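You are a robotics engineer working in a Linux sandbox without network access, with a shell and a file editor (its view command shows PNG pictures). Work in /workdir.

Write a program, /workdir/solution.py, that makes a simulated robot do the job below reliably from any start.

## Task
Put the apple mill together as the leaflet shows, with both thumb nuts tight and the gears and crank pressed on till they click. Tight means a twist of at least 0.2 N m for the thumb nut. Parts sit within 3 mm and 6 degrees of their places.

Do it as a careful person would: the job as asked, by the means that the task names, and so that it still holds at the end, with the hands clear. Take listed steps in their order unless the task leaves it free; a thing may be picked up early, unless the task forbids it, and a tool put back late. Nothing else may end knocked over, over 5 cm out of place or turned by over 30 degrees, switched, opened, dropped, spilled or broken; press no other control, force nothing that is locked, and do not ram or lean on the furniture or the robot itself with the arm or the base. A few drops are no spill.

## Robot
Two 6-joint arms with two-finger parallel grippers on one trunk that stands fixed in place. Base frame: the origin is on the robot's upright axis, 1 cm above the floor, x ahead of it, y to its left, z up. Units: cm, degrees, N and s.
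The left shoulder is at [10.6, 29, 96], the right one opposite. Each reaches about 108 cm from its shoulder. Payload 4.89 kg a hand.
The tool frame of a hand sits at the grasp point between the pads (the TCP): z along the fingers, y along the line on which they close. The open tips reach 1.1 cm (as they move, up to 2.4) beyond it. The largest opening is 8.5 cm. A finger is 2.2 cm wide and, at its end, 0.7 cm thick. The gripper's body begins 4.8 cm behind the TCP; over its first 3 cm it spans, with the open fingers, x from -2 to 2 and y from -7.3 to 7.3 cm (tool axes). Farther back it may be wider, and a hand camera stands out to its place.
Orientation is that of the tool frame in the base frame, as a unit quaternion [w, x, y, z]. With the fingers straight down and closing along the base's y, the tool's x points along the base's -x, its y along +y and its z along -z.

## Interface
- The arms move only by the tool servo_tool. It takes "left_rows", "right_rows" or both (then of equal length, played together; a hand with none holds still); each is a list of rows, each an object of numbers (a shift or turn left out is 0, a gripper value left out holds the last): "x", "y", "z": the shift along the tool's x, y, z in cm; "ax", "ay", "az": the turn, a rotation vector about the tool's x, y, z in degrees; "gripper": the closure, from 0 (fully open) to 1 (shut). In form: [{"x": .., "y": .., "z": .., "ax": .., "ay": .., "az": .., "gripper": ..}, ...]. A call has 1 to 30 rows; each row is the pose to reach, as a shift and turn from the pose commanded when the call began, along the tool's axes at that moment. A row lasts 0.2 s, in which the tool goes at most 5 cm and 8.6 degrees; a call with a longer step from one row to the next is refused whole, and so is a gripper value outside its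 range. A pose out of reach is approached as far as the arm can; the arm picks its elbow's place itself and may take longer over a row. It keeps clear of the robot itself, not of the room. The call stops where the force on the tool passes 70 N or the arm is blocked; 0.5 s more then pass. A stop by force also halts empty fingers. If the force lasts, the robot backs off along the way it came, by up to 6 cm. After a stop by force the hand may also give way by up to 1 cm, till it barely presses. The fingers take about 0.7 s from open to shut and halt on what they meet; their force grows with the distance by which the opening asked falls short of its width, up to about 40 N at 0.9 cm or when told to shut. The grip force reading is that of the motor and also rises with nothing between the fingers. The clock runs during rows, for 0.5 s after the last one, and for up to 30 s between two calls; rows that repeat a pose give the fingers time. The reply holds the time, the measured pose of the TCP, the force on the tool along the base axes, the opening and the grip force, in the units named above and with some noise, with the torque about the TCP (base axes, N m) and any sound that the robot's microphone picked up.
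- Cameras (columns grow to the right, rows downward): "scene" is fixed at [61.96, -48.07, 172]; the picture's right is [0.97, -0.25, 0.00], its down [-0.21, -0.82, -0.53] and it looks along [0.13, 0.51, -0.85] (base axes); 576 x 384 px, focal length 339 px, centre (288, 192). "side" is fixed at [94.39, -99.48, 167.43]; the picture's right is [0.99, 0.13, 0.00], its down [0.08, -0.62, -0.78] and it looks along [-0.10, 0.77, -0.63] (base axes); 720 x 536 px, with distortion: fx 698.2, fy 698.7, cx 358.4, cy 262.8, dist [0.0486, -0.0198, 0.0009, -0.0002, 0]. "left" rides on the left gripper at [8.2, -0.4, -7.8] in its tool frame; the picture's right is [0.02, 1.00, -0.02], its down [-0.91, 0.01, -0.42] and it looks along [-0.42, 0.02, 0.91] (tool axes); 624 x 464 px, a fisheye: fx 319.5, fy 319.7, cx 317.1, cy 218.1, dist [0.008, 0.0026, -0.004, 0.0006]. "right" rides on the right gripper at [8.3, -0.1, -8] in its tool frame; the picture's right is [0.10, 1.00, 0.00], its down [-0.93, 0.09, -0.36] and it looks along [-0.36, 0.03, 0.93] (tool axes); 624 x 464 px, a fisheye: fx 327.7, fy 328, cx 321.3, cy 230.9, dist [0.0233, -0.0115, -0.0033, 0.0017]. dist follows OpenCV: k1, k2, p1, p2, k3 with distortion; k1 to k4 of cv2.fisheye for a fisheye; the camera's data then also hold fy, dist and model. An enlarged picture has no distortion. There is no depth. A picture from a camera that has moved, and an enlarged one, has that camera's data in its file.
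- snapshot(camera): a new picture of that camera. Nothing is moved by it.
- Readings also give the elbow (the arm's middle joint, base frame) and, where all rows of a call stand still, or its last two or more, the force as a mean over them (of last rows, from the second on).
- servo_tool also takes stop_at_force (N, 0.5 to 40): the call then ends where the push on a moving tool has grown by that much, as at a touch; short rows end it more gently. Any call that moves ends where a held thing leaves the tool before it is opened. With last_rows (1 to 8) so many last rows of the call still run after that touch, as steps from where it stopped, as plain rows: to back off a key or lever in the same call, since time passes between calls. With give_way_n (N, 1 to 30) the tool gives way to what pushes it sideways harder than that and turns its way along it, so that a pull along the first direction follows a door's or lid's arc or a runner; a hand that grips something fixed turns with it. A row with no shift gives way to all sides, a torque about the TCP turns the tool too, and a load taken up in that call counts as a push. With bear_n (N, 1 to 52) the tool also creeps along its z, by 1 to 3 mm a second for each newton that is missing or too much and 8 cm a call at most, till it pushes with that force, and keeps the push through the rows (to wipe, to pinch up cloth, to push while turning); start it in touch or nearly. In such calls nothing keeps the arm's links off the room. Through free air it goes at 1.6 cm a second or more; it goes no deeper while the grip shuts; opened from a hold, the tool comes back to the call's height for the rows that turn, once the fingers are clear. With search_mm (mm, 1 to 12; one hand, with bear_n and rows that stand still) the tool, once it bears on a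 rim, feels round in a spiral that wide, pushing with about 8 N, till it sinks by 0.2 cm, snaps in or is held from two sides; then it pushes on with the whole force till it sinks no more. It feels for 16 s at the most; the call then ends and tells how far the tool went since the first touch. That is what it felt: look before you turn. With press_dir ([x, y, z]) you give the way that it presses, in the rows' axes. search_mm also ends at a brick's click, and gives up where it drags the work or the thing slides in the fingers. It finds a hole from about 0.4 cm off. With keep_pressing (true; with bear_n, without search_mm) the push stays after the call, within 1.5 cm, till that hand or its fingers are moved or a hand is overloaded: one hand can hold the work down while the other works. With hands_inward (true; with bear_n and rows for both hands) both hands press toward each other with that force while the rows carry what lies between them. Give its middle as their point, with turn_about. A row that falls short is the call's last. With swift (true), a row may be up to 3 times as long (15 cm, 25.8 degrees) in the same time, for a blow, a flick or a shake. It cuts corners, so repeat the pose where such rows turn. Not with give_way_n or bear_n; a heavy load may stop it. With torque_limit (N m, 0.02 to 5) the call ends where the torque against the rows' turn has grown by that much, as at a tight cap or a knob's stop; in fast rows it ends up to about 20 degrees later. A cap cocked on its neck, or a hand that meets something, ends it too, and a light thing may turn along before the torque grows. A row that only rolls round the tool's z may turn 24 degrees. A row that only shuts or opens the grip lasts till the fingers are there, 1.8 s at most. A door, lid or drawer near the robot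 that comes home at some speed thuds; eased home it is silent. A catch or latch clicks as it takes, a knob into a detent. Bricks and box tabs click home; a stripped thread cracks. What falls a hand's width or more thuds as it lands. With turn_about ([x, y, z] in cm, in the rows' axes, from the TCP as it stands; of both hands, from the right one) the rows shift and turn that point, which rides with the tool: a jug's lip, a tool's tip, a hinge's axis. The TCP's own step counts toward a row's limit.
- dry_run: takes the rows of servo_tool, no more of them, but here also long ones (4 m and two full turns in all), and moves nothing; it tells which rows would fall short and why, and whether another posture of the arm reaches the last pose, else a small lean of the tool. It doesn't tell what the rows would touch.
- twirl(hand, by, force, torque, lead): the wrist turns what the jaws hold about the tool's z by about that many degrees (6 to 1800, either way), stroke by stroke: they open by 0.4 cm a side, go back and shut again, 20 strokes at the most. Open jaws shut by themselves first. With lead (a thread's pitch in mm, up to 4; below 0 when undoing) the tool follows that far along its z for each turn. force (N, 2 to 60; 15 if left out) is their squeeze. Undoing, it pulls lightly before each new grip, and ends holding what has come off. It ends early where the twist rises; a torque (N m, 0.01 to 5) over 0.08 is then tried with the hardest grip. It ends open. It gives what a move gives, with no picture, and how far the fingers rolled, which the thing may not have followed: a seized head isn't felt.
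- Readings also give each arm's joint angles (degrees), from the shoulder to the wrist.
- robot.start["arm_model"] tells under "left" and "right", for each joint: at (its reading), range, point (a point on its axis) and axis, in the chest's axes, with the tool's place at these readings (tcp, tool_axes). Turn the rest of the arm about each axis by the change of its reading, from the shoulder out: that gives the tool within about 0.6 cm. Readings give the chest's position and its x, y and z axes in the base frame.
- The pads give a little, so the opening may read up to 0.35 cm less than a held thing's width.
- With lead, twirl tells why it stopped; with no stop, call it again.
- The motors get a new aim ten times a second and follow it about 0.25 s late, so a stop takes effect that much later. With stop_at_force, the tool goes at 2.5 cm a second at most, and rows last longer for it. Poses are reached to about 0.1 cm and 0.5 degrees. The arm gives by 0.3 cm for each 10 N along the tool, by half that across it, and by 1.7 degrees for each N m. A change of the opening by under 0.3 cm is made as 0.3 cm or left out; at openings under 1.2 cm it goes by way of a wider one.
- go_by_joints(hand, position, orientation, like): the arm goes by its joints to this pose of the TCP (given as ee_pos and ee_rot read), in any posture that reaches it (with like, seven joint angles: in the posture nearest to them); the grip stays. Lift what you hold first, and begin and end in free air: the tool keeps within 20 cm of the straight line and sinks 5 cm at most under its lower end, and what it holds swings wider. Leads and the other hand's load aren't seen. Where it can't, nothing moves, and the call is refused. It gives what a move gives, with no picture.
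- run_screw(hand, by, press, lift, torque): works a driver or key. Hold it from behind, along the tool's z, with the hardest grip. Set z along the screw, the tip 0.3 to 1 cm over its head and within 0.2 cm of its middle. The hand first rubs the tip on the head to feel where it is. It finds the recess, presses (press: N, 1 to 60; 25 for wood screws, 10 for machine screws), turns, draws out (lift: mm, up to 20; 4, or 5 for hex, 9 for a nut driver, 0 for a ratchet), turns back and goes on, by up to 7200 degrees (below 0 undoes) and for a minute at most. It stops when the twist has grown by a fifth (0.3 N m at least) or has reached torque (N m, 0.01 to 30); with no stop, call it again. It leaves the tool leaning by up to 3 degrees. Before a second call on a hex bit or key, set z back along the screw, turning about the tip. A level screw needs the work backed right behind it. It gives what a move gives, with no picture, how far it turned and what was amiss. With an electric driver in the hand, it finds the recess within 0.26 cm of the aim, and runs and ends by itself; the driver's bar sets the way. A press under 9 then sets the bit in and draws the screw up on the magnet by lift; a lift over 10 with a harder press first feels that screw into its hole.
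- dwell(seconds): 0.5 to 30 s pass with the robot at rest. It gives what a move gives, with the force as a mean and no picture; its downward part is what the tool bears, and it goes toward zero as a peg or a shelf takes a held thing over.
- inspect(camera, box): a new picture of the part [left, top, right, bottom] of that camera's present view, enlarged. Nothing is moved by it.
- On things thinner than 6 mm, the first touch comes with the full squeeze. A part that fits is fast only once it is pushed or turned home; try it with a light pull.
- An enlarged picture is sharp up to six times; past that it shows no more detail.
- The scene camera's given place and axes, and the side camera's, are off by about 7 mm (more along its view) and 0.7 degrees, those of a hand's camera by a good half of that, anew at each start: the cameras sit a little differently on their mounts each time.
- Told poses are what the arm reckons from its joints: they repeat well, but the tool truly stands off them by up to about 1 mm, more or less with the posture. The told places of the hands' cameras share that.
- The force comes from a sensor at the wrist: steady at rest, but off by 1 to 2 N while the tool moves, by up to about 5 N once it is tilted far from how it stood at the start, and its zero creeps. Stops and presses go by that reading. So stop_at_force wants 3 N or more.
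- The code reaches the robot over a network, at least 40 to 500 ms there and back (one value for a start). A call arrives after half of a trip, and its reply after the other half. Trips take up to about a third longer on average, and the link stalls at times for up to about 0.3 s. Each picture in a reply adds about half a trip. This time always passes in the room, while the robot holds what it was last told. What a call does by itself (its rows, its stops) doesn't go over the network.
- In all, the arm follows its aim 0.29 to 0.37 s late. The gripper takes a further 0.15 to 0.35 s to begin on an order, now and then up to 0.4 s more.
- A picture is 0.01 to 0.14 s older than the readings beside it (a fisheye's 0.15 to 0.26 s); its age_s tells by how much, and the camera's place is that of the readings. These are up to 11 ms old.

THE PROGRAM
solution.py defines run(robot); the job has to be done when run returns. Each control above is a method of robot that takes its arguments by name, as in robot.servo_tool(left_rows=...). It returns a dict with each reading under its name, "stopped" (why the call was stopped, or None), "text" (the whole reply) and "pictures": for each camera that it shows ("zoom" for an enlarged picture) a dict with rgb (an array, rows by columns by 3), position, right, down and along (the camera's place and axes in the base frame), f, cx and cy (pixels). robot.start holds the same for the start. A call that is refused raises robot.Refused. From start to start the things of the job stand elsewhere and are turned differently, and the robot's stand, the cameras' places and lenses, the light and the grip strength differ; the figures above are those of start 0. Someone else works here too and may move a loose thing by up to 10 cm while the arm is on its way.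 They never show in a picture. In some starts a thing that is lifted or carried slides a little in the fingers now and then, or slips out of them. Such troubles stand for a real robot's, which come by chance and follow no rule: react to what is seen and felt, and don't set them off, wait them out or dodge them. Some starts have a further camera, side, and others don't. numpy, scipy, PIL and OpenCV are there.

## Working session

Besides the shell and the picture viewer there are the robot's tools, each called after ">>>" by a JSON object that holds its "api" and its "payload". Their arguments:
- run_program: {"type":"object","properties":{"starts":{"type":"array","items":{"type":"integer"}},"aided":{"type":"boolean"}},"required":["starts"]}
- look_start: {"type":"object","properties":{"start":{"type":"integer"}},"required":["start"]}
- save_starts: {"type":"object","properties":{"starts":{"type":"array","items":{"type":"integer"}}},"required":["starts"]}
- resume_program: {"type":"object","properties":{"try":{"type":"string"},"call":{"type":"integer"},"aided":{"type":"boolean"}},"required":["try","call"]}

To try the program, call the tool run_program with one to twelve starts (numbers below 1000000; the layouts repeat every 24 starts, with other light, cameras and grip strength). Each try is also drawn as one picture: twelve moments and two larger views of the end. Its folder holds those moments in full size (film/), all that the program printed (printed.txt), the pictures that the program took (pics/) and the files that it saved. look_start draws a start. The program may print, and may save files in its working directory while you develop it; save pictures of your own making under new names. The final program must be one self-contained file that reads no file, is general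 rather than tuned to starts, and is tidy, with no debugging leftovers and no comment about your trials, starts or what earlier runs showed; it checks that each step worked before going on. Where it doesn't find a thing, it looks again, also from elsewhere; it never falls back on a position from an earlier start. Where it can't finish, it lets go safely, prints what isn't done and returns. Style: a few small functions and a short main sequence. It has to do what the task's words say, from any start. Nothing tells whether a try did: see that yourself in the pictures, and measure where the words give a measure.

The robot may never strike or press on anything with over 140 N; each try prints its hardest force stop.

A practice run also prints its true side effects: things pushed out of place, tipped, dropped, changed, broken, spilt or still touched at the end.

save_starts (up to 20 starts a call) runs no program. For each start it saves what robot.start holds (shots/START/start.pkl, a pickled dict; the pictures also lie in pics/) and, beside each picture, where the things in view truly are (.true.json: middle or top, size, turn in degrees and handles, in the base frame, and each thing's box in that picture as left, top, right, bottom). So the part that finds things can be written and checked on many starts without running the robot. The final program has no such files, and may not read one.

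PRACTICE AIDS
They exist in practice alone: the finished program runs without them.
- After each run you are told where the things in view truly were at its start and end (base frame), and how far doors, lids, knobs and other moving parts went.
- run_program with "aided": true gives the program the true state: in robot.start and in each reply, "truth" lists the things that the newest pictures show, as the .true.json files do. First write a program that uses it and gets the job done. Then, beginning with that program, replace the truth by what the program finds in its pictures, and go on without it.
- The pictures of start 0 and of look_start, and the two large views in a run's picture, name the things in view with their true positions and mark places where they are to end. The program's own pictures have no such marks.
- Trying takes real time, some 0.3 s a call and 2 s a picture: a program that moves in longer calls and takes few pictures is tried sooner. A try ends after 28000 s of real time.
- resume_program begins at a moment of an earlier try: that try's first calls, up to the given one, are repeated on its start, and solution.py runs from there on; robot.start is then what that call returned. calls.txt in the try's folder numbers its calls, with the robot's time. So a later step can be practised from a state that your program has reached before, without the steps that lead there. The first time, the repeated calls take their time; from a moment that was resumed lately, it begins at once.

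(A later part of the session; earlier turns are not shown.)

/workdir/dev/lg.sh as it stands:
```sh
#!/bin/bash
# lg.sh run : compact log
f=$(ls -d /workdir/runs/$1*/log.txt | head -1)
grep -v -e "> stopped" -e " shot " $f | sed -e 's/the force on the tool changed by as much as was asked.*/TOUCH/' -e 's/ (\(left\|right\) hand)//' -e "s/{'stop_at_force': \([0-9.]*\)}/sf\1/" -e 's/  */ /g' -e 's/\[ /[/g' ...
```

```bash
cd /workdir && for s in 73 76 58; do echo == $s; dev/lg.sh 033_start$s 150 | tail -32 | grep -v "^.*#.* [lr] [12][0-9] at" | tail -24; done; cat dev/judge.py; cat src/b_parts.py
```

```text
== 73
 1782 checkpoint 454 hover finger guard
 1785 #455 l 11 sf6 at [74.28 -11.99 99.82] err [-.29 -.03 -1.61 -.38 -.01 -.01] F [-.5 -.3 1.6] M [.06 -.16 .0] w 2.41 stopped in row 6: TOUCH
 1785 distance 1.34
 1793 #456 l 3 {'bear_n': 8, 'search_mm': 3, 'press_dir': [.17511990792619178, -.006557031586872068, .984525278083143]} at [74.35 -12.03 98.53] err F 
 1793 > the left tool went since the first touch: [.08, -.05, -1.31]
 1796 #457 l 2 at [74.35 -12.03 98.53] err [. 0 . . . 0] F [-1.2 -.2 .8] M [.03 -.13 -.02] w 2.41 
 1797 fit finger guard .83 80 [.01 .04 -.04 -.25 -.39 -.05]
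 1797 fit finger guard .84 76 [-.07 .04 -.03 -.22 -.68 -.08]
 1797 fit hopper .78 361 [-.06 . -.01 .05 .02 .06]
 1797 distance .05
 1799 fit frame .65 9 [.08 .1 .01 . .01 -.24]
 1801 #460 l 2 at [74.36 -12.03 98.53] err [.02 -.01 .05 -.02 -.02 .04] F [-1. . .9] M [.03 -.05 -.04] w 2.41 
 1801 off centre [-.04 -.09]
 1805 #461 l 4 sf5 at [74.32 -12.14 98.53] err [.01 0 .04 -.02 -.02 -.08] F [-.2 .9 .6] M [.01 -.03 .01] w 2.41 
 1805 off centre [0 .02]
 1805 off centre [0 .02]
 1807 #462 l 1 at [74.32 -12.14 98.53] err [.01 0 .04 -.02 -.02 -.08] F [-.6 .1 .8] M [-.04 -.06 -.03] w 3.2 
 1808 #463 l 5 at [72.91 -11.76 107.4] err [-.05 0 .05 -.02 -.02 -.08] F [-.3 .1 -.3] M [-.05 -.04 -.04] w 3.2 
 1809 fit hopper .77 496 [-.03 -.08 .02 .09 .07 .01]
 1809 fit finger guard .84 121 [.09 -.03 .04 .15 .32 -.02]
 1809 seated finger guard .84 [.09 -.03 .04 .15 .32 -.02]
 1809 checkpoint 464 done finger guard
 1812 #465 l 30 at [44.42 66.98 113.98] err [.05 .02 .07 .21 .08 .01] F [.5 -.5 .7] M [.06 .08 -.03] w 3.2 
 1814 #466 l 5 at [39.96 67.95 112.98] err [.06 -.01 .02 -.15 .06 .08] F [.9 .1 .6] M [-.03 .14 -.03] w 3.2 
== 76
 1815 fit hopper .67 347 [.05 -.02 -.02 -.07 -.09 .01]
 1815 hover off [-.03 .01 .03 .19 .07 -.23]
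 1815 checkpoint 502 hover finger guard
 1818 #503 l 12 sf6 at [71.78 17.59 99.25] err [.14 -.03 -1.58 -.26 .43 .3] F [-.1 -.4 .2] M [-.01 .05 .03] w 2.41 stopped in row 6: TOUCH
 1818 distance 1.28
 1835 #504 l 3 {'bear_n': 8, 'search_mm': 3, 'press_dir': [-.005559703132317128, -.004601101159371092, .9999739594455456]} at [71.83 17.44 98.05] err 
 1835 > the left tool went since the first touch: [.07, -.18, -1.13]
 1837 #505 l 2 at [71.83 17.44 98.05] err [. . . 0 0 .] F [-.8 .6 .] M [.03 -.04 .01] w 2.41 
 1838 fit finger guard .83 75 [0 .03 -.02 -.17 .03 .02]
 1839 fit finger guard .82 72 [-.23 .04 -.01 -.2 -.01 .05]
 1839 fit hopper .68 321 [-.06 -.07 0 -.07 -.06 .04]
 1839 distance .08
 1840 fit frame .0 0 [. . . 0 0 .]
 1843 #508 l 2 at [71.83 17.44 98.05] err [.01 -.01 .04 .09 .05 .06] F [-.8 .8 .1] M [.0 -.03 .02] w 2.41 
 1843 off centre [.01 .1]
 1846 #509 l 4 sf5 at [71.84 17.52 98.03] err [.03 -.06 .06 .09 .05 .06] F [-.3 -.6 -.1] M [.04 -.06 -.01] w 2.41 
 1846 off centre [0 .02]
 1846 off centre [0 .02]
 1849 #510 l 1 at [71.83 17.52 98.03] err [.04 -.03 .04 .09 .05 .06] F [-.3 -.2 .] M [.02 -.04 -.01] w 3.17 
 1850 #511 l 5 at [71.86 17.56 107.09] err [-.03 .07 -.02 .01 -.1 .06] F [-.2 .5 -1.1] M [-.08 -.02 -.02] w 3.17 
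 1851 fit hopper .63 484 [.03 -.01 . -.17 -.01 -.12]
 1851 fit finger guard .81 115 [.06 0 .15 -.08 .73 -.09]
 1851 seated finger guard .81 [.06 0 .15 -.08 .73 -.09]
 1851 checkpoint 512 done finger guard
== 58
 1553 checkpoint 382 hover finger guard
 1557 #383 l 11 sf6 at [73.25 5.22 100.62] err [-.08 .01 -1.45 -.17 -.97 .07] F [-1. .2 1.2] M [-.02 -.28 .0] w 2.41 stopped in row 7: TOUCH
 1557 distance 1.15
 1566 #384 l 3 {'bear_n': 8, 'search_mm': 3, 'press_dir': [.01750732248046152, -.0030074322157059006, .9998422120569986]} at [72.96 5.09 99.56] err F 
 1566 > the left tool went since the first touch: [-.28, -.16, -1.07]
 1569 #385 l 2 at [72.98 5.09 99.57] err [-.02 0 -.01 . . .] F [. -.3 .6] M [.03 .05 .04] w 2.41 
 1570 fit finger guard .87 79 [.05 .05 .02 -.23 -.05 .13]
 1570 fit finger guard .9 72 [.07 .04 .11 -.19 -.72 .04]
 1570 fit hopper .65 299 [-.07 -.1 -.01 -.01 -.05 -.18]
 1570 distance .11
 1572 fit frame .59 9 [. -.05 . . 0 -.03]
 1574 #388 l 2 at [72.97 5.06 99.66] err [-.01 .01 -.01 .03 -.2 -.03] F [-.1 -.1 -1.1] M [.0 -.02 .03] w 2.41 
 1574 off centre [.18 .1]
 1577 #389 l 6 sf5 at [73.24 5.17 99.59] err [-.07 . .06 .03 -.2 -.03] F [-.2 -.3 -1.] M [-.04 -.02 .01] w 2.41 
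 1577 off centre [-.09 -.01]
 1580 #390 l 4 sf5 at [73.08 5.14 99.64] err [. -.01 -.01 .03 -.2 -.03] F [. -.3 -.9] M [.01 .0 .01] w 2.41 
 1580 off centre [.07 .02]
 1581 #391 l 4 sf5 at [73.18 5.16 99.65] err [. -.02 -.02 .03 -.2 -.03] F [-.1 .4 -1.] M [-.08 -.04 .01] w 2.41 
 1583 #392 l 1 at [73.18 5.16 99.65] err [. -.02 -.02 .03 -.2 -.03] F [-.2 .2 -.4] M [-.05 -.04 .01] w 3.15 
 1584 #393 l 5 at [72.96 5.16 108.65] err [.09 . -.02 .03 -.2 -.03] F [-.1 .2 -.9] M [-.06 -.02 -.01] w 3.15 
 1585 fit hopper .63 474 [-.07 -.01 -.01 .04 .01 -.1]
 1585 fit finger guard .87 116 [-.11 .04 .17 -.05 -.38 .03]
 1585 seated finger guard .87 [-.11 .04 .17 -.05 -.38 .03]
 1585 checkpoint 394 done finger guard
# judge.py RUN...: each part's true offset from its seat, from the last truths in the shots (aided runs), or from pasted text on stdin
import sys,re,glob,pickle,numpy as np
def seatmid():
    return {'pulp dish':[(0,0,3.675)],'long roller':[(2.9,-1.6,11.47)],'short roller':[(-2.9,-.55,11.47)],'scraper board':[(6.6,0,12.375),(-6.6,0,12.375)],'bearing bar':[(0,7.1,12.75),(0,-7.1,12.75)],
    'thumb nut':[(0,7.1,14.35),(0,-7.1,14.35)],'hopper':[(0,0,18.75)],'finger guard':[(0,0,22.8)],'large gear':[(2.9,-9.55,11.47)],'small gear':[(-2.9,-9.55,11.47)],'crank':[(2.9,-13.9,8.47)]}
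for l in sys.stdin:
    T=[(m[1],np.array(eval(m[2])),float(m[3])) for m in re.finditer(r'([a-z][a-z ]+) middle (\[.*?\]), turned (-?[\d.]+)',l)]
    if not T: continue
    _,c,y=T[0];a=np.radians(y);R=np.array([[np.cos(a),-np.sin(a),0],[np.sin(a),np.cos(a),0],[0,0,1]]);out=[]
    for n,p,yaw in T[1:]:
        if n in seatmid():
            q=(p-c)@R+(0,-1.25,7.15);e=min((q-s for s in seatmid()[n]),key=np.linalg.norm);out.append((round(float(np.linalg.norm(e)),2),n,e.round(2).tolist(),round((yaw-y+90)%180-90)))
    print(l.split(':')[0],len(out),sorted(out)[::-1][:3],'turn',max(abs(o[3]) for o in out if 'nut' not in o[1] and 'gear' not in o[1]))
# ---------------------------------------------------------------- the parts and how to hold them

WIDEST, PAD, ROUGH = 8.53, 2.2, 6


def tip_reach(opening):
    """How far the finger tips stand out beyond the TCP."""
    return 1.1 + 5.7 * (math.sqrt(1 - ((opening / 2 - 0.52) / 5.7) ** 2) - 0.756)


class Grip:
    """The tool's pose in the part's frame, the width between the pads, and how much less good this grip is.

    A rough grip serves to shift a part on the table or to turn it over, but not to fit it."""

    def __init__(self, pose, width, cost):
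        self.pose, self.width, self.cost, self.rough = pose, width, cost, cost == ROUGH


def pinches(site, width, tilts, cost=0.0):
    """Grips whose pads reach down to the site and close along its y, leaning about that line."""
    grips = []
    for tilt in tilts:
        corner = -np.sign(tilt) * PAD / 2
        T = site @ DOWN @ shift(corner * max(-1, 1 - abs(tilt) / 45)) @ turn("y", tilt)
        T = T @ shift(-corner, 0, -tip_reach(width))
        grips += [Grip(T @ turn("z", flip), width, cost) for flip in (0, 180)]
    return grips


def turns(axis, count):
    return [turn(axis, 360 * k / count) for k in range(count)]


class Kind:
    """A sort of part: `alike` are the turns that leave it as it is, `stances` the ways it is laid on the table,
    and `falls` the other ways in which it can come to rest."""

    def __init__(self, name, shape, alike=turns("z", 2), stances=(np.eye(4),), grips=(), count=1, falls=()):
        self.name, self.shape, self.stances, self.grips, self.count = name, shape, list(stances), grips, count
        self.alike = np.array(alike)
        self.falls = [shift(z=-apply(T, shape.corners)[:, 2].min()) @ T for T in falls]

    def period(self, stance):
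        """The least turn on the table after which it looks the same."""
        return 360 / sum((stance @ self.alike @ inv(stance))[:, 2, 2] > 0.999)


TILTS, STEEP_TILTS, SLANTS = range(-50, 51, 10), range(-60, 61, 10), (-50, -35, 35, 50)
ACROSS, ON_SIDE, ON_END = turn("z", 90), turn("x", 90), turn("y", 90)
WALL, WALL_TOP, AXLE, AXLE_HEIGHT, HOPPER_HEIGHT = 7.1, 12.15, 2.9, 11.47, 14.48


def frame():
    """Its label faces -y; the rollers lie along y."""
    wall = span(0.9, WALL)
    half = [box(span(2.25), wall, (1.8, WALL_TOP)), box((5.87, 11), span(4.85), (1.45, 1.8))]
    half += placed(shift(0, WALL), lathe((WALL_TOP, 0.4), (14.15, 0.4), (14.3, 0.3)))
    for s in SIDES:
        for x0, x1, top in ((2.25, 3.55, 10.87), (3.55, 6.07, WALL_TOP), (6.07, 7.13, 8.05), (7.13, 8.2, WALL_TOP)):
            half.append(box((s * x0, s * x1), wall, (1.8, top)))
        half.append(box((s * 6.07, s * 7.13), (6.65, 8), (8.05, WALL_TOP)))
        half += placed(shift(s * 4.8, WALL), lathe((WALL_TOP, 0.28), (12.55, 0.28), (12.98, 0.15)))
    base = [box(span(11), y, z) for y, z in (((-12, 9.5), (0, 1.45)), ((-12, -4.85), (1.45, 1.8)),
                                             ((4.85, 9.5), (1.45, 1.8)))]
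    label = apply(shift(y=-8.02) @ turn("x", 90), box(span(3.53), (3.5, 5.37), (0, 0)).low)
    grips = [g for s in SIDES for g in pinches(shift(0, s * WALL, 9.9), 1.8, range(-30, 31, 15), max(s, 0))]
    return Kind("frame", Shape(twice(half) + base, loop(label, 0.4)), [np.eye(4)], grips=grips)


def dish():
    def outline(inset):
        corners = [np.array([5.05 * sx, 4.05 * sy, 0]) + circle(0.7 - inset, 8)[(2 * k + n) % 8]
                   for k, (sx, sy) in enumerate(((1, 1), (-1, 1), (-1, -1), (1, -1))) for n in range(3)]
        return np.array(corners)

    outer, inner = outline(0), outline(0.28)
    walls = [prism(np.array([outer[k - 1], outer[k], inner[k], inner[k - 1]])[:, :2], (0.3, 4.45)) for k in range(12)]
    grips = [g for y in (-1.5, 0, 1.5) for g in pinches(shift(5.61, y, 2.2) @ ACROSS, 0.28, TILTS, abs(y) / 3)]
    grips += pinches(shift(0, 4.61, 2.2), 0.28, TILTS)
    return Kind("pulp dish", Shape(walls + [prism(outer[:, :2], (0, 0.3))]), grips=grips, falls=[ON_SIDE, ON_END])


def roller(name, *tip, count=1):
    """It lies along y, with its long end toward -y."""
    profile = [(-9.65, 0.6), (-6.1, 0.6), (-6.1, 0.73), (-5.86, 1.0), (-4.17, 1.0), (-4.17, 2.68)]
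    profile += [(-z, radius) for z, radius in profile[:0:-1]] + list(tip)
    grips = [g for tilt in TILTS for g in pinches(ACROSS @ turn("y", tilt) @ shift(z=(tilt / 80) ** 2 - 1.2), 5.3, [0])]
    stances = [shift(z=height) for height in (4.0, 2.68)]
    return Kind(name, Shape(placed(turn("x", 90), lathe(*profile))), turns("y", 48), stances, grips, count)


def board():
    thick = span(0.5)
    solids = [box(thick, span(6.59), (0, 4.05)), box(thick, span(6), (4.05, 7.82)), box(span(0.9), span(4), (0, 0.6))]
    ears = twice([box(thick, (3.1, 6), (7.82, 8.65))])
    grips = [g for tilt in TILTS for g in pinches(shift(z=5.7 + (tilt / 50) ** 2) @ ACROSS, 1.0, [tilt])]
    for s, tilt in itertools.product(SIDES, (42, 50)):
        grips += pinches(shift(0.5, 4.55 * s, 7.85) @ turn("y", tilt), 2.9, [0], ROUGH)
    grips += pinches(shift(-0.3, 0, 3.91) @ ON_END @ ACROSS, 7.8, (-35, 0, 35), ROUGH)
    return Kind("scraper board", Shape(solids + ears), grips=grips, count=2, falls=[turn("y", 92.8)])


def bar():
    holes = [ring((x, 0, z), 0.33 if x else 0.44, 0.2) for x in (-4.8, 0, 4.8) for z in (0, 1.2)]
    over = shift(z=1.2) @ turn("x", 180)
    grips = [g for x in (0, -3, 3) for g in pinches(shift(x, 0, 0.22), 1.7, STEEP_TILTS, abs(x))]
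    grips += [g for x in (-5.5, 0, 5.5) for yaw in (-20, 20)
              for g in pinches(shift(x, 0, 0.22) @ turn("z", yaw), 2.1, SLANTS, ROUGH)]
    grips += pinches(shift(0, -0.63, 0.6) @ inv(ON_SIDE), 1.2, SLANTS, ROUGH)
    alike = [T @ side for T in turns("z", 2) for side in (np.eye(4), over)]
    shape = Shape([box(span(7.8), span(0.85), (0, 1.2))], holes)
    return Kind("bearing bar", shape, alike, grips=grips, count=2, falls=[ON_SIDE, ON_END])


def nut():
    shape = Shape(lathe((0, 0.76), (0.8, 0.76), (0.8, 1.42), (2, 1.42)), [ring(z * UP, 0.42, 0.15) for z in (0, 2)], 0.2)
    grips = [g for tilt in TILTS for g in pinches(shift(z=0.6 - abs(tilt) / 130), 2.8, [tilt])]
    grips += [g for tilt in (45, 125, 135, 145) for g in pinches(shift(-0.3, 0, 0.92) @ turn("y", tilt), 2.8, [0], ROUGH)]
    return Kind("thumb nut", shape, turns("z", 24), grips=grips, count=2, falls=[DOWN, ON_END, turn("y", 50.5)])


def gear(name, teeth, root, pitch, tip, bore):
    """Its hub points along z."""
    flank = [(root - 0.1, 0.33), (pitch, 0.27), (tip, 0.09)]
    tooth = prism([(x, -y) for x, y in flank] + flank[::-1], (0, 1.4))
    solids = lathe((0, root), (1.4, root), (1.4, 1.2), (2.8, 1.2)) + [placed(T, [tooth])[0] for T in turns("z", teeth)]
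    shape = Shape(solids, [ring(z * UP, bore, 0.15) for z in (0, 2.8)], 0.3)
    half_pitch = turn("z", 180 / teeth)
    flat = apply(half_pitch, shape.corners)[:, 0].max()
    grips = pinches(shift(z=1.55), 2.4, STEEP_TILTS)
    for tilt in (115, 125, 135, 145):
        grips += pinches(shift(z=0.7) @ half_pitch @ turn("y", tilt) @ shift(z=-1), 2 * flat, [0], ROUGH)
    leaning = turn("y", 180 - math.degrees(math.atan2(1.4, flat - 1.2)))
    return Kind(name, shape, turns("z", teeth), grips=grips, falls=[T @ half_pitch for T in (DOWN, ON_END, leaning)])


def crank():
    """Its hub stands on z, and its arm points along -y."""
    handle = placed(shift(y=-6.15), lathe((0.65, 0.69), (1.95, 1.1), (5.17, 1.1), (5.67, 0.79)))
    shape = Shape(lathe((0, 1.3), (2.2, 1.3)) + [box(span(0.78), (-6.87, -1.1), (0.01, 0.65))] + handle,
                  [ring(z * UP, 0.61, 0.15) for z in (0, 2.2)], 0.3)
    stances = [shift(z=1.3) @ turn("x", 1.9) @ turn("y", 90 * s) for s in SIDES] + [np.eye(4)]
    grips = [g for tilt in range(-90, 91, 15) for g in pinches(shift(0.5 * np.sign(tilt), 0, 0.8), 2.6, [tilt])]
    grips += pinches(shift(z=0.3) @ ACROSS, 2.6, range(-30, 61, 15))
    for s, roll in itertools.product(SIDES, (-15, 0, 15)):
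        site = shift(0, -6.15, 3.6) @ turn("z", roll) @ turn("y", 90 * s) @ shift(z=abs(roll) / 75 - 0.5)
        grips += pinches(site, 2.2, range(-45, 46, 15), ROUGH)
    grips += [g for s in SIDES for g in pinches(shift(z=1.1) @ turn("y", 90 * s) @ shift(z=-0.8) @ ACROSS, 2.2, STEEP_TILTS, 1)]
    return Kind("crank", shape, [np.eye(4)], stances, grips)


def hopper():
    def corner(z):
        share = max(0, z - 2.3) / 6.2
        return 6 + 3 * share, 5 + 1.8 * share

    def side(z):
        x, y = corner(z)
        return np.array([(-x, y, z), (x, y, z), (x - 0.63, y - 0.62, z), (0.63 - x, y - 0.62, z)])

    def end(z, start=-99, stop=99):
        x, y = corner(z)
        return np.array([(x, max(start, -y), z), (x, min(stop, y), z),
                         (x - 0.63, min(stop, y - 0.62), z), (x - 0.63, max(start, 0.62 - y), z)])

    half = [Solid(side(0), side(2.3)), Solid(side(2.3), side(8.5)), Solid(end(0), end(2.3)), Solid(end(2.3), end(7.7)),
            Solid(end(7.7, stop=-1.25), end(8.5, stop=-1.25)), Solid(end(7.7, 1.25), end(8.5, 1.25)),
            box((6, 6.85), span(3), (1.2, 1.92))]
    grips = pinches(shift(0, 5.7, 5.8) @ turn("x", -16.2), 0.6, range(-40, 41, 10))
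    grips += pinches(shift(7.1, 0, 5.2) @ ACROSS @ turn("x", 25.8), 0.57, range(-20, 21, 10), 0.5)
    return Kind("hopper", Shape(twice(half)), grips=grips, falls=[turn("x", 78), turn("y", 73.6)])


def guard():
    wide = span(1.2)
    solids = [box(span(10.2), wide, (0.5, 2.2)), box(span(7.7), wide, (0, 0.5))] + twice([box((8.73, 10.2), wide, (0, 0.5))])
    grips = [g for x in (0, -4, 4) for g in pinches(shift(x, 0, 0.3), 2.4, TILTS, abs(x) / 2)]
    grips += pinches(shift(0, -0.9, 1.1) @ inv(ON_SIDE), 2.2, SLANTS, ROUGH) + pinches(shift(z=1.9) @ DOWN, 2.4, SLANTS, ROUGH)
    return Kind("finger guard", Shape(solids), grips=grips, falls=[ON_SIDE, ON_END, DOWN])


def rest():
    spans = ((-7, -5.2, 4.08), (-5.2, -3.8, 3.4), (-3.8, 3.8, 4.08), (3.8, 5.2, 3.4), (5.2, 7, 4.08))
    wall = [box((x0, x1), (6.5, 7.7), (0.45, top)) for x0, x1, top in spans]
    return Kind("roller rest", Shape([box(span(7), span(8), (0, 0.45))] + twice(wall)))


def crate():
    mouth = box(span(12.2), span(8.2), (6.4, 6.4)).low
    return Kind("apple crate", Shape([box(span(12.9), span(8.9), (0, 6.4))], loop(mouth, 0.8), 0.8))


FRAME, DISH, BOARD, BAR, NUT, CRANK, HOPPER, GUARD = frame(), dish(), board(), bar(), nut(), crank(), hopper(), guard()
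ROLLER = roller("roller", (9.65, 0.6), count=2)
LONG_ROLLER = roller("long roller", (12.8, 0.6), (13.1, 0.43))
SHORT_ROLLER = roller("short roller", (8.15, 0.6), (8.15, 0.45), (10.5, 0.45), (10.8, 0.3))
SMALL_GEAR, LARGE_GEAR = gear("small gear", 12, 2.0, 2.49, 2.83, 0.47), gear("large gear", 16, 2.81, 3.33, 3.67, 0.63)
ROLLERS, GEARS = (LONG_ROLLER, SHORT_ROLLER), (SMALL_GEAR, LARGE_GEAR)
PARTS = (DISH, *ROLLERS, BOARD, BAR, NUT, *GEARS, CRANK, HOPPER, GUARD)
REST, CRATE = rest(), crate()
TABLE = Kind("table", Shape([box(span(36), span(70), (-0.01, 0))], step=1.5))
LEAFLET = Kind("leaflet", Shape([Solid(box((0, 19.3), span(21), (0, 0)).low, box((15.3, 16), span(21), (26.5, 26.5)).low)]))
```

```bash
cd /workdir && for d in runs/0*; do r=$(basename $d); [ -f $d/log.txt ] || continue; dev/lg.sh $r 400 | python3 -c "
import sys,re
L=[l.rstrip() for l in sys.stdin]
plan=None
for i,l in enumerate(L):
    if ' plan ' in l: plan=l; pi=i
    if 'left the tool' in l and '#' in l:
        g=[x for x in L[pi:i] if '#' in x]
        print('$r', ' '.join(plan.split()[2:4]), 'calls since plan', len(g), re.sub(r' err.*stopped','',l)[:70])
"; done
```

```text
023_start1 frame right calls since plan 7  215 #56 r 30 at [96.83 -32.01 109.77] in row 13: the held thing left 
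024_start1 frame right calls since plan 8  317 #129 r 28 at [73.58 -41.73 100.47] in row 10: the held thing left
026_start5 thumb nut calls since plan 4  529 #212 r 7 sf16 at [65.93 -2.9 79.48] in row 7: the held thing left
026_start5 large gear calls since plan 8  940 #336 r 29 at [60.75 -8.1 103.16] in row 8: the held thing left th
026_start6 thumb nut calls since plan 5  599 #269 r 26 at [61.28 -56.39 96.7] in row 5: the held thing left th
026_start6 thumb nut calls since plan 6  678 #310 r 27 at [61.09 -56.49 98.3] in row 6: the held thing left th
026_start7 scraper board calls since plan 7  325 #133 r 7 sf16 at [82.36 3.35 86.36] in row 7: the held thing left
026_start7 bearing bar calls since plan 5  479 #205 r 22 at [82.25 -63.63 99.43] in row 6: the held thing left t
026_start7 small gear calls since plan 4  913 #317 r 7 sf16 at [68.84 -40.12 81.89] in row 7: the held thing le
029_start7 long roller calls since plan 5  267 #87 r 17 at [92.94 -56.33 93.88] in row 4: the held thing left th
029_start7 scraper board calls since plan 5  715 #263 l 7 sf16 at [84.97 14.61 86.54] in row 7: the held thing lef
029_start7 thumb nut calls since plan 4  1220 #389 r 7 sf16 at [66.21 -65.96 80.85] in row 7: the held thing l
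029_start7 crank right calls since plan 5  1924 #556 r 30 at [81.23 2.26 100.77] in row 7: the held thing left t
030_start57 long roller calls since plan 7  858 #355 l 15 at [98.3 40.31 96.33] in row 5: the held thing left the
030_start77 pulp dish calls since plan 6  288 #69 l 24 at [68.15 6.83 97.13] in row 10: the held thing left the
030_start77 hopper right calls since plan 7  1674 #392 r 20 at [89.3 -50.48 101.47] in row 9: the held thing left 
033_start72 small gear calls since plan 7  1128 #251 l 25 at [68.85 72.89 86.92] in row 4: the held thing left t
033_start72 finger guard calls since plan 7  1652 #437 l 24 at [70.21 52.74 98.42] in row 8: the held thing left t
033_start75 pulp dish calls since plan 6  247 #43 l 25 sf6 at [67.32 24.03 86.12] in row 13: the held thing lef
033_start76 pulp dish calls since plan 5  325 #79 l 20 at [66.69 60.28 96.27] in row 7: the held thing left the
033_start76 scraper board calls since plan 4  521 #165 l 7 sf16 at [70.77 54.56 84.76] in row 7: the held thing lef
```

```bash
cd /workdir && ls runs | wc -l; ls runs | tr '\n' ' '; echo; cat dev/drop.py; cat dev/surveys.py; cat build.py; ls dev; ls runs/033_start75* | head -20
```

```text
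53
002_start0 003_start5 004_start0 005_start0 006_start0 007_start0 008_start0 010_start0 012_start3 013_start1 013_start34 013_start4 013_start7 013_start8 014_start3 015_start3 016_start3 017_start3 018_start3 019_start3 020_start10 021_start10 022_start10 023_start0 023_start1 023_start2 023_start4 024_start0 024_start1 025_start1 026_start5 026_start6 026_start7 027_start3 027_start9 028_start4 029_start1 029_start3 029_start7 030_start56 030_start57 030_start59 030_start74 030_start77 030_start78 031_start56 032_start56 033_start58 033_start72 033_start73 033_start75 033_start76 033_start79 
import traceback
def run(robot):
    try:
        b = Bench(robot); clear_hands(b); b.survey(); checkpoint(b, 'survey')
        for kind, k, height, tilt in DROPS:
            try:
                part = b.all(kind)[0]
                takes = both_hands(b, part, Goal([part.pose]))
                if tilt:
                    for h in takes:
                        for g in h.bounds:
                            lean = np.degrees(np.arccos(np.clip(-(h.poses @ g.pose)[:, 2, 2], -1, 1)))
                            h.bounds[g] += 50 * (abs(lean - min(50, tilt / 2)) > 12)
                plan = best_carry(takes, takes); arm = plan.arm
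                take(b, plan)
                arm.slide(shift(z=height - 3) @ arm.aim)
                if tilt:
                    T = min((arm.aim @ turn('y', s * tilt) for s in SIDES), key=lambda T: T[2, 2])
                    if b.room(arm, T, 4, part) > 0.5: arm.slide(T)
                    else: log('no tilt')
                arm.load = None
                arm.follow([arm.aim] * 5, min(WIDEST, plan.grip.width + 3))
                b.things.remove(part)
                b.things.append(Thing(Kind('ghost', part.shape), plan.start))
            except Trouble as t:
                log('TROUBLE', t); clear_hands(b)
        clear_hands(b)
        b.things = [t for t in b.things if t.kind.name != 'ghost']; keep = b.things[:]
        for _ in range(2):
            b.things = keep[:]
            b.survey(); checkpoint(b, 'survey')
    except Exception: log(traceback.format_exc()); print(traceback.format_exc()[-600:])
    dump()
exec(open('/workdir/dev/lib.py').read())
def surveys(run):
    """(call, views, truth, state) of each survey of the run"""
    d=glob.glob(f'/workdir/runs/{run}*')[0];L=shots(d.split('/')[-1]);S=pickle.load(open(d+'/states.pkl','rb'))['states'];out=[]
    for call,st in S.items():
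        if st['tag']!='survey' or st.get('tabletop') is None: continue
        G=[s for s in L if s['call']<=call][-14:];c={h:a['correction'] for h,a in zip(HANDS,st['arms'])}
        tr={(t['name'],tuple(t['centre'])):t for s in G for t in s['truth'] or []}
        out.append((call,[view_of(s,c[s['side']]) for s in G],list(tr.values()),st))
    return out
def bench_of(st):
    b=Bench.__new__(Bench);b.arms=[FakeArm(s) for s in HANDS];b.handled=None;b.reserved=[];restore(b,st);return b
import sys,glob,re
# build.py [extra files...]: debug build; build.py final: the tidy one
final=sys.argv[1:]==['final']
state=''
for a in sys.argv[1:]:
    if ':' in a:
        import pickle,base64
        run,call=a.split(':');sys.argv.remove(a)
        st=pickle.load(open(glob.glob(f'runs/{run}*/states.pkl')[0],'rb'))['states'][int(call)]
        state=f"import base64\nSTATE = pickle.loads(base64.b64decode({base64.b64encode(pickle.dumps(st))!r})); CALLS[0] = {call}\n"
files=['src/head.py']+([] if final else ['dev/dbg.py'])+sorted(glob.glob('src/?_*.py'))+([] if final else sys.argv[1:])
parts=[open(f).read().strip('\n') for f in files]
text='\n\n\n'.join(parts)+'\n'+state
if final: text=''.join(l for l in text.splitlines(True) if not l.rstrip().endswith('#dbg'))
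compile(text,'solution.py','exec');open('solution.py','w').write(text);print(len(text.splitlines()),'lines')
ba.py
br.sh
dbg.py
drop.py
exp_small.py
fails.py
find_test.py
gripcheck.py
inhand.py
inhand2.py
judge.py
lasttruth.py
leaf_1.pkl
leaf_10.pkl
leaf_3.pkl
leaf_4.pkl
leaf_7.pkl
leaf_8.pkl
leaflet.png
lg.sh
lib.py
m1.py
m2.py
m3.py
notwirl.py
only_frame.py
plan_test.py
pm.py
poses.pkl
pt.sh
resume.py
run_a.py
run_b.py
run_survey.py
see.py
sub.py
surveys.py
sv.py
sv_opt.py
tables.pkl
topple.py
tr.py
tv.py
wrap.py
x_lib.py
calls.txt
film
film.png
log.txt
pics
printed.txt
shots.pkl
solution.py
states.pkl
```

```bash
cd /workdir && cat dev/dbg.py dev/lib.py dev/notwirl.py dev/sub.py dev/find_test.py; sed -n '/^class Shape/,$p' src/a_geometry.py; nproc
```

```text
import time, pickle
np.set_printoptions(suppress=True, linewidth=200, precision=2)
LOG = open('log.txt', 'w')
T0 = time.time()
SHOTS = []
CALLS = [0]
def log(*a): print(f'{time.time() - T0:5.0f}', *a, file=LOG, flush=True)
def trace(arm, tool, aim, arguments):
    CALLS[0] += 1
    rows = arguments.get(arm.side + '_rows', [])
    err = numbers(inv(aim) @ arm.pose) if aim is not None else ''
    extra = {k: v for k, v in arguments.items() if not k.endswith('_rows')}
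    log(f'  #{CALLS[0]}', arm.side[0], tool if tool != 'servo_tool' else '', len(rows), extra or '', 'at', arm.pose[:3, 3], 'err', err, 'F', arm.force, 'M', re.search(arm.side + r'_torque: (.*)', arm.text)[1].replace(',', ''), 'w', arm.opening, arm.stopped or '')
    for l in arm.text.split('\n'):
        if l.strip() and not l.startswith(('left_', 'right_', 'clock', 'chest')) and 'joints allow' not in l: log('       >', l)
def keep(arm, picture, reply):
    CALLS[0] += 1
    SHOTS.append(dict(side=arm.side, pic=dict(picture, rgb=cv2.imencode('.png', np.asarray(picture['rgb']))[1]), pose=arm.pose, opening=arm.opening, correction=arm.correction, mount=arm.mount, truth=reply.get('truth'), call=CALLS[0]))
    log(f'  #{CALLS[0]}', arm.side[0], 'shot', len(SHOTS) - 1)
def dump(): pickle.dump(SHOTS, open('shots.pkl', 'wb'))
FITS = []
def drawn(views, thing, found, others): FITS.append(dict(shot=len(SHOTS) - 1, name=thing.kind.name, expected=thing.pose, pose=found.pose, score=found.score))
STATES = {}
def checkpoint(bench, tag):
    STATES[CALLS[0]] = dict(tag=tag, things=[(t.kind.name, t.pose, t.seat, (t.held, t.grip and t.kind.grips.index(t.grip))) for t in bench.things], table=bench.table, tabletop=bench.tabletop,
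        arms=[dict(mounts=a.mounts[:], correction=a.correction, aim=a.aim, load=a.load and bench.things.index(a.load)) for a in bench.arms])
    log('checkpoint', CALLS[0], tag)
def dump(): pickle.dump(SHOTS, open('shots.pkl', 'wb')); pickle.dump(dict(states=STATES, fits=FITS), open('states.pkl', 'wb'))
def kinds(): return {k.name: k for k in globals().values() if isinstance(k, Kind)}
def restore(bench, state):
    K = kinds(); bench.things = []
    for name, T, seat, grip in state['things']:
        t = Thing(K[name], T); t.seat = seat; bench.things.append(t)
        if isinstance(grip, tuple) and grip[1] is not None: t.held, t.grip = grip[0], t.kind.grips[grip[1]]
    bench.table, bench.tabletop, bench.frame = state['table'], state.get('tabletop', shift(84.2, 29, 73.15) @ turn('z', 14.9)), bench.all(FRAME)[0]
    for a, s in zip(bench.arms, state['arms']):
        a.mounts, a.correction, a.load = s['mounts'][:], s['correction'], None if s['load'] is None else bench.things[s['load']]
        a.mount = motion(trim_mean(a.mounts, 0.25))
STATE = None
class Proxy:
    def __init__(s, robot): s.robot = robot; s.start = robot.dwell(seconds=0.5); CALLS[0] += 1
    def __getattr__(s, name): return getattr(s.robot, name)
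def resumed(robot):
    b = Bench(Proxy(robot)); restore(b, STATE); return b
import glob,os,pickle,sys,time
_cwd=os.getcwd();os.makedirs('/tmp/w',exist_ok=True);os.chdir('/tmp/w')
for _f in ['/workdir/src/head.py','/workdir/dev/dbg.py']+sorted(glob.glob('/workdir/src/?_*.py')): exec(compile(open(_f).read(),_f,'exec'))
os.chdir(_cwd)
def shots(run):
    f=glob.glob(f'/workdir/runs/{run}/shots.pkl')[0];L=pickle.load(open(f,'rb'))
    for s in L: s['pic']=dict(s['pic'],rgb=cv2.imdecode(s['pic']['rgb'],1))
    return L
def view_of(s,correction=None):
    c=s['correction'] if correction is None else correction
    return View(s['pic'],c,[(jaws(round(s['opening'],1)),inv(s['mount']@c))],s['side'])
def draw(view,items,color=(0,255,0),k=1,im=None):
    if im is None: im=cv2.resize(view.rgb,None,fx=k,fy=k,interpolation=cv2.INTER_CUBIC)
    for i,(sh,T) in enumerate(items):
        e=view.edges(sh,T,[a for j,a in enumerate(items) if j!=i])
        for p,q in zip(view.project(apply(T,e[:,:3]-.06*e[:,3:])),view.project(apply(T,e[:,:3]+.06*e[:,3:]))):
            cv2.line(im,tuple(((p+.5)*k*16-8).astype(int)),tuple(((q+.5)*k*16-8).astype(int)),color,1,cv2.LINE_AA,4)
    return im
def sheet(ims,cols,out='/tmp/m.png',sc=1):
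    h=max(i.shape[0] for i in ims);w=max(i.shape[1] for i in ims);W=np.zeros((h*((len(ims)+cols-1)//cols),w*cols,3),np.uint8)
    for k,i in enumerate(ims): W[h*(k//cols):h*(k//cols)+i.shape[0],w*(k%cols):w*(k%cols)+i.shape[1]]=i
    cv2.imwrite(out,cv2.resize(W,None,fx=sc,fy=sc,interpolation=cv2.INTER_AREA)[...,::-1])
sys.path.insert(0,'/workdir/dev')
from tr import truth
class FakeArm:
    def __init__(s,side):
        s.side=side;s.pose=s.aim=mirrored(side,PARKED);s.joints=posture(side,s.pose);s.opening=8.5;s.load=None
        s.mount=pose(Rotation.from_matrix(np.array([[.0,1,0],[-.91,.0,-.42],[-.42,.0,.91]]).T).as_matrix(),(8.3,-.1,-8));s.housing=housing(s.mount)
def fake_bench(start):
    b=Bench.__new__(Bench);b.arms=[FakeArm(s) for s in HANDS];K=kinds();TR=truth(start);b.things=[]
    b.table=[t['foot_top_z'][0] for t in TR if t['name']=='mill frame'][0]
    for t in TR:
        k=K[t['name'].replace('mill ','')];st=k.stances[0]
        if k is CRANK: st=k.stances[2] if t['foot_top_z'][1]-t['foot_top_z'][0]>4 else k.stances[0]
        T=turn('z',t['yaw'])@st;m=apply(T,k.shape.middle);b.things.append(Thing(k,shift(t['centre'][0]-m[0],t['centre'][1]-m[1],b.table)@T))
    b.frame=b.all(FRAME)[0];c=b.all(CRANK)[0]
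    if min(gap(c.shape,c.pose,*o) for o in b.besides(c))<1 and abs(c.pose[2,2])<.5:
        m=apply(c.pose,c.shape.middle)*(1,1,0);c.pose=max((shift(*m)@turn('z',a)@shift(d)@shift(*-m)@c.pose for a in range(0,360,30) for d in(0,2)),key=lambda T:min(gap(c.shape,T,*o,2) for o in b.besides(c)))
    if not b.all(REST):
        A,B=b.all(LONG_ROLLER)[0].pose,b.all(SHORT_ROLLER)[0].pose;b.things.append(Thing(REST,shift(*(B-A)[:2,3]/2,-4)@A))
    T,L=pickle.load(open('/workdir/dev/tables.pkl','rb'))[start%24]
    if start%24 in(2,5,6):
        C=apply(inv(T),np.vstack([apply(t.pose,t.shape.corners) for t in b.things]));T=T@shift(C[:,0].min()+34,apply(inv(T),b.frame.pose[:3,3])[1])
        if start%24==2: L=T@shift(14,-5)
    b.tabletop=shift(z=b.table-T[2,3])@T;b.things+=[Thing(LEAFLET,shift(z=b.table-L[2,3])@L),Thing(CRATE,b.tabletop@shift(25,53)@turn('z',90))]
    return b

def topmap(b,k=5):
    im=np.full((170*k,100*k,3),255,np.uint8);px=lambda P:np.int32(np.c_[(P[:,0]-35)*k,(85-P[:,1])*k])
    for t in b.things:
        for so in t.shape.solids: cv2.polylines(im,[cv2.convexHull(px(apply(t.pose,np.vstack(so[:2]))))],1,(0,0,0) if t.seat is None else (0,140,0),1)
    for a in b.arms:
        for sh in(jaws(round(a.opening,1)),a.housing):
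            for so in sh.solids: cv2.polylines(im,[cv2.convexHull(px(apply(a.pose,np.vstack(so[:2]))))],1,(255,0,0),1)
        B,R=arm_balls(a.side,a.joints)
        for p,r in zip(px(B),R): cv2.circle(im,tuple(map(int,p)),int(r*k),(255,170,170),1)
    cv2.polylines(im,[px(apply(b.tabletop,TABLE.shape.solids[0].low))],1,(100,100,255),1)
    return im

def synthetic(seed):
    while True:
        b=synthetic1(seed);seed+=120000
        if max(np.hypot(p[0]-6,abs(p[1])-42)-2*(t.kind in(HOPPER,GUARD)) for t in b.things if t.kind.grips for p in [apply(t.pose,t.shape.middle)])<105: return b
def synthetic1(seed):
    r=np.random.default_rng(seed);SMALL=(NUT,SMALL_GEAR,LARGE_GEAR,CRANK)
    if not os.path.exists('/tmp/pool.pkl'):
        pickle.dump([apply(inv(b.tabletop)@t.pose,t.shape.middle)[:2] for s in range(12) for b in [fake_bench(s)] for t in b.things if t.kind in SMALL],open('/tmp/pool.pkl','wb'))
    pool=pickle.load(open('/tmp/pool.pkl','rb'));b=fake_bench(seed%12)
    top=inv(shift(r.uniform(-104,-88),r.uniform(-9,9),-b.table)@turn('z',r.uniform(-15,15)));M=top@inv(b.tabletop);b.tabletop=top
    for t in b.things: t.pose=M@t.pose
    small=[t for t in b.things if t.kind in SMALL];b.things=[t for t in b.things if t not in small]
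    ok=lambda t,T,g=1.3:on_table(top,apply(T,t.shape.corners),.5) and all(gap(t.shape,T,*o,2)>g for o in b.besides(t))
    for t in b.things:
        if t.kind in(FRAME,HOPPER,DISH,BAR,BOARD,GUARD):
            for k in range(30):
                m=t.shape.middle*(1,1,0);a=r.uniform(-15,15)+(r.choice([0,0,0,90,180,-90]) if t.kind is FRAME else r.normal()*15)
                T=shift(*r.normal(size=2)*2.5)@t.pose@shift(*m)@turn('z',a)@shift(*-m)
                if ok(t,T): t.pose=T;break
    for t in small:
        while True:
            T=turn('z',r.uniform(0,360))@t.kind.stances[r.integers(len(t.kind.stances) if t.kind is CRANK else 1)%3]
            T=top@shift(*(pool[r.integers(len(pool))]+r.normal(size=2)*2-apply(T,t.shape.middle)[:2]))@T
            if ok(t,T) and all(norm(apply(T,t.shape.middle)[:2]-apply(o.pose,o.shape.middle)[:2])>7 for o in b.things if o.shape.radius>6): t.pose=T;b.things.append(t);break
    return b
def _quick(self):
    self.place = self.place @ turn("z", -FIRST_TURN) @ shift(z=0.55)
Fitting.tighten = _quick
def sub(f,a,b):
    f='/workdir/src/'+[x for x in __import__('os').listdir('/workdir/src') if x.startswith(f+'_')][0] if len(f)==1 else f
    s=open(f).read();assert s.count(a)==1,(f,a,s.count(a));open(f,'w').write(s.replace(a,b))
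# find_test.py runs...: find everything anew in each recorded survey, and compare with the truth
exec(open('/workdir/dev/surveys.py').read())
FOUND=[];log=lambda *a:FOUND.append(a) if a[0]=='found' else 0
for run in [a for a in sys.argv[1:] if a[0]!='-']:
    for call,views,tr,st in surveys(run):
        b=bench_of(st);b.things=[t for t in b.things if t.kind is LEAFLET or t.seat is not None];b.tour=lambda:views;t0=time.time();FOUND.clear();b.survey();msg=[]
        left=[t for t in tr if t['name'] not in('roller rest','leaflet','windfall apple')];sc={tuple(f[3]):f[2] for f in FOUND}
        for t in b.things:
            if not t.kind.grips: continue
            m=apply(t.pose,t.shape.middle);c=[u for u in left if t.kind.name in u['name'] and norm(m-u['centre'])<(2 if t.kind in(FRAME,CRANK,HOPPER) else 1)]
            if c: left.remove(c[0])
            if t.seat is None and (t.has_fallen() or tr and not c): msg.append(f"{'FALSE ' if tr and not c else ''}{t.kind.name} {m.round(1)} up {t.pose[2,:3].round(1)} {sc.get(tuple(t.pose[:3,3]))} tilt {c and c[0].get('tilt')}")
        msg+=[f"MISSED {u['name']} {u['centre']} {u.get('tilt')}" for u in left]+[f'no {k.name}' for k in PARTS+(REST,CRATE) if len(b.all(k))<k.count and not(tr and k in PARTS)]
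        print(run,call,round(time.time()-t0),'s',min((f[2],f[1]) for f in FOUND),msg,flush=True)
class Shape:
    """A union of convex solids, with the edges that a camera can see on it."""

    def __init__(self, solids, marks=(), step=0.4):
        self.solids, self.marks, self.step = solids, marks, step
        corners = [np.vstack(s[:2]) for s in solids]
        self.bounds = np.array([(c.min(0), c.max(0)) for c in corners])
        boxes = [np.c_[np.vstack([-np.eye(3), np.eye(3)]), np.r_[low, -high]] for low, high in self.bounds]
        faces = [np.unique(np.vstack([ConvexHull(c).equations] + ([] if s.cone else [b])).round(5), axis=0)
                 for s, c, b in zip(solids, corners, boxes)]
        most = max(map(len, faces))
        self.planes = np.array([f[np.arange(most) % len(f)] for f in faces], np.float32)
        self.corners = np.vstack(corners)
        self.middle = (self.corners.min(0) + self.corners.max(0)) / 2
        self.radius = norm(self.corners - self.middle, axis=1).max()

    def distance(self, points, near=slice(None)):
        """Signed distance of the points from the shape (a lower bound outside it)."""
        planes = self.planes[near]
        heights = np.float32(points) @ planes[..., :3].reshape(-1, 3).T + planes[..., 3].ravel()
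        return heights.reshape(len(points), len(planes), -1).max(2).min(1)

    def hides(self, points, eye):
        """Which of the points the shape hides from the eye."""
        rays = eye - points
        lengths = norm(rays, axis=1, keepdims=True)
        normals = self.planes[..., :3].reshape(-1, 3).T
        heights = np.float32(points) @ normals + self.planes[..., 3].ravel() + np.float32(0.015)
        slopes = np.float32(rays / lengths) @ normals + np.float32(1e-9)
        cuts, slopes = (a.reshape(len(points), *self.planes.shape[:2]) for a in (-heights / slopes, slopes))
        enter = np.maximum(np.where(slopes < 0, cuts, -1e9).max(2), 0.02)
        leave = np.minimum(np.where(slopes >= 0, cuts, 1e9).min(2), lengths)
        return (enter < leave).any(1)

    @cached_property
    def creases(self):
        straight, curved = [np.zeros((0, 6))], list(self.marks)
        for s in self.solids:
            if s.cone:
                axis = unit(s.cone[1] - s.cone[0])
                curved += [ring(s.cone[k], s.cone[2 + k], self.step, axis) for k in (0, 1)]
            else:
                for starts, ends in ((s.low, np.roll(s.low, 1, 0)), (s.high, np.roll(s.high, 1, 0)), s[:2]):
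                    straight += [line(a, b, self.step) for a, b in zip(starts, ends) if norm(a - b) > 0.15]
        edges = np.vstack(straight)
        if len(edges):
            u = unit(np.cross(edges[:, 3:], (0.31, 0.52, 0.79)))
            v = np.cross(edges[:, 3:], u)
            filled = sum(self.distance(edges[:, :3] + c * u + s * v) < 0 for c, s, _ in circle(0.04, 24))
            edges = edges[(abs(filled - 12) > 1) & (filled < 23)]
        edges = np.vstack([edges, *curved])
        return edges[np.sort(np.unique(edges[:, :3].round(2), axis=0, return_index=True)[1])]

    def edges(self, eye):
        """Creases, and the outlines of round solids as seen from the eye."""
        found = [self.creases]
        for a, b, ra, rb in (s.cone for s in self.solids if s.cone):
            axis, ray = unit(b - a), eye - a
            across = ray - axis * (ray @ axis)
            cosine = (ra + (rb - ra) * (ray @ axis) / norm(b - a)) / (norm(across) + 1e-9)
            if abs(cosine) < 0.9:
                for side in SIDES:
                    out = unit(across) * cosine + side * np.cross(axis, unit(across)) * math.sqrt(1 - cosine ** 2)
                    found.append(line(a + ra * out, b + rb * out, self.step / 1.5))
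        return np.vstack(found)

    @cached_property
    def skin(self):
        """Points all over the surface, for collision checks."""
        points = []
        for s in self.solids:
            count = math.ceil(norm(s.high - s.low, axis=1).max() / 0.8)
            for share in np.linspace(0, 1, count + 1):
                outline = s.low + share * (s.high - s.low)
                points += [outline] + [side[:, :3] for side in loop(outline, 0.8)]
        points = np.vstack(points)
        points = points[self.distance(points) > -0.05]
        return points[np.unique((points / 0.6).round(), axis=0, return_index=True)[1]]

    def closest(self, points, enough):
        """The least distance of any of the points from the shape, or `enough` if it is more."""
        low, high = self.bounds[:, 0] - enough, self.bounds[:, 1] + enough
        points = points[((points > low.min(0)) & (points < high.max(0))).all(1)]
        near = ((points.max(0, initial=-1e9) > low) & (points.min(0, initial=1e9) < high)).all(1)
        return min(enough, self.distance(points, near).min()) if near.any() else enough


def gap(a, A, b, B, enough=1.0):
    """The distance between two shapes at their poses (below 0 if they overlap), or `enough` if it is more."""
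    if norm(apply(A, a.middle) - apply(B, b.middle)) > a.radius + b.radius + enough:
        return enough
    T = inv(B) @ A
    return min(b.closest(apply(T, a.skin), enough), a.closest(apply(inv(T), b.skin), enough))
2
```

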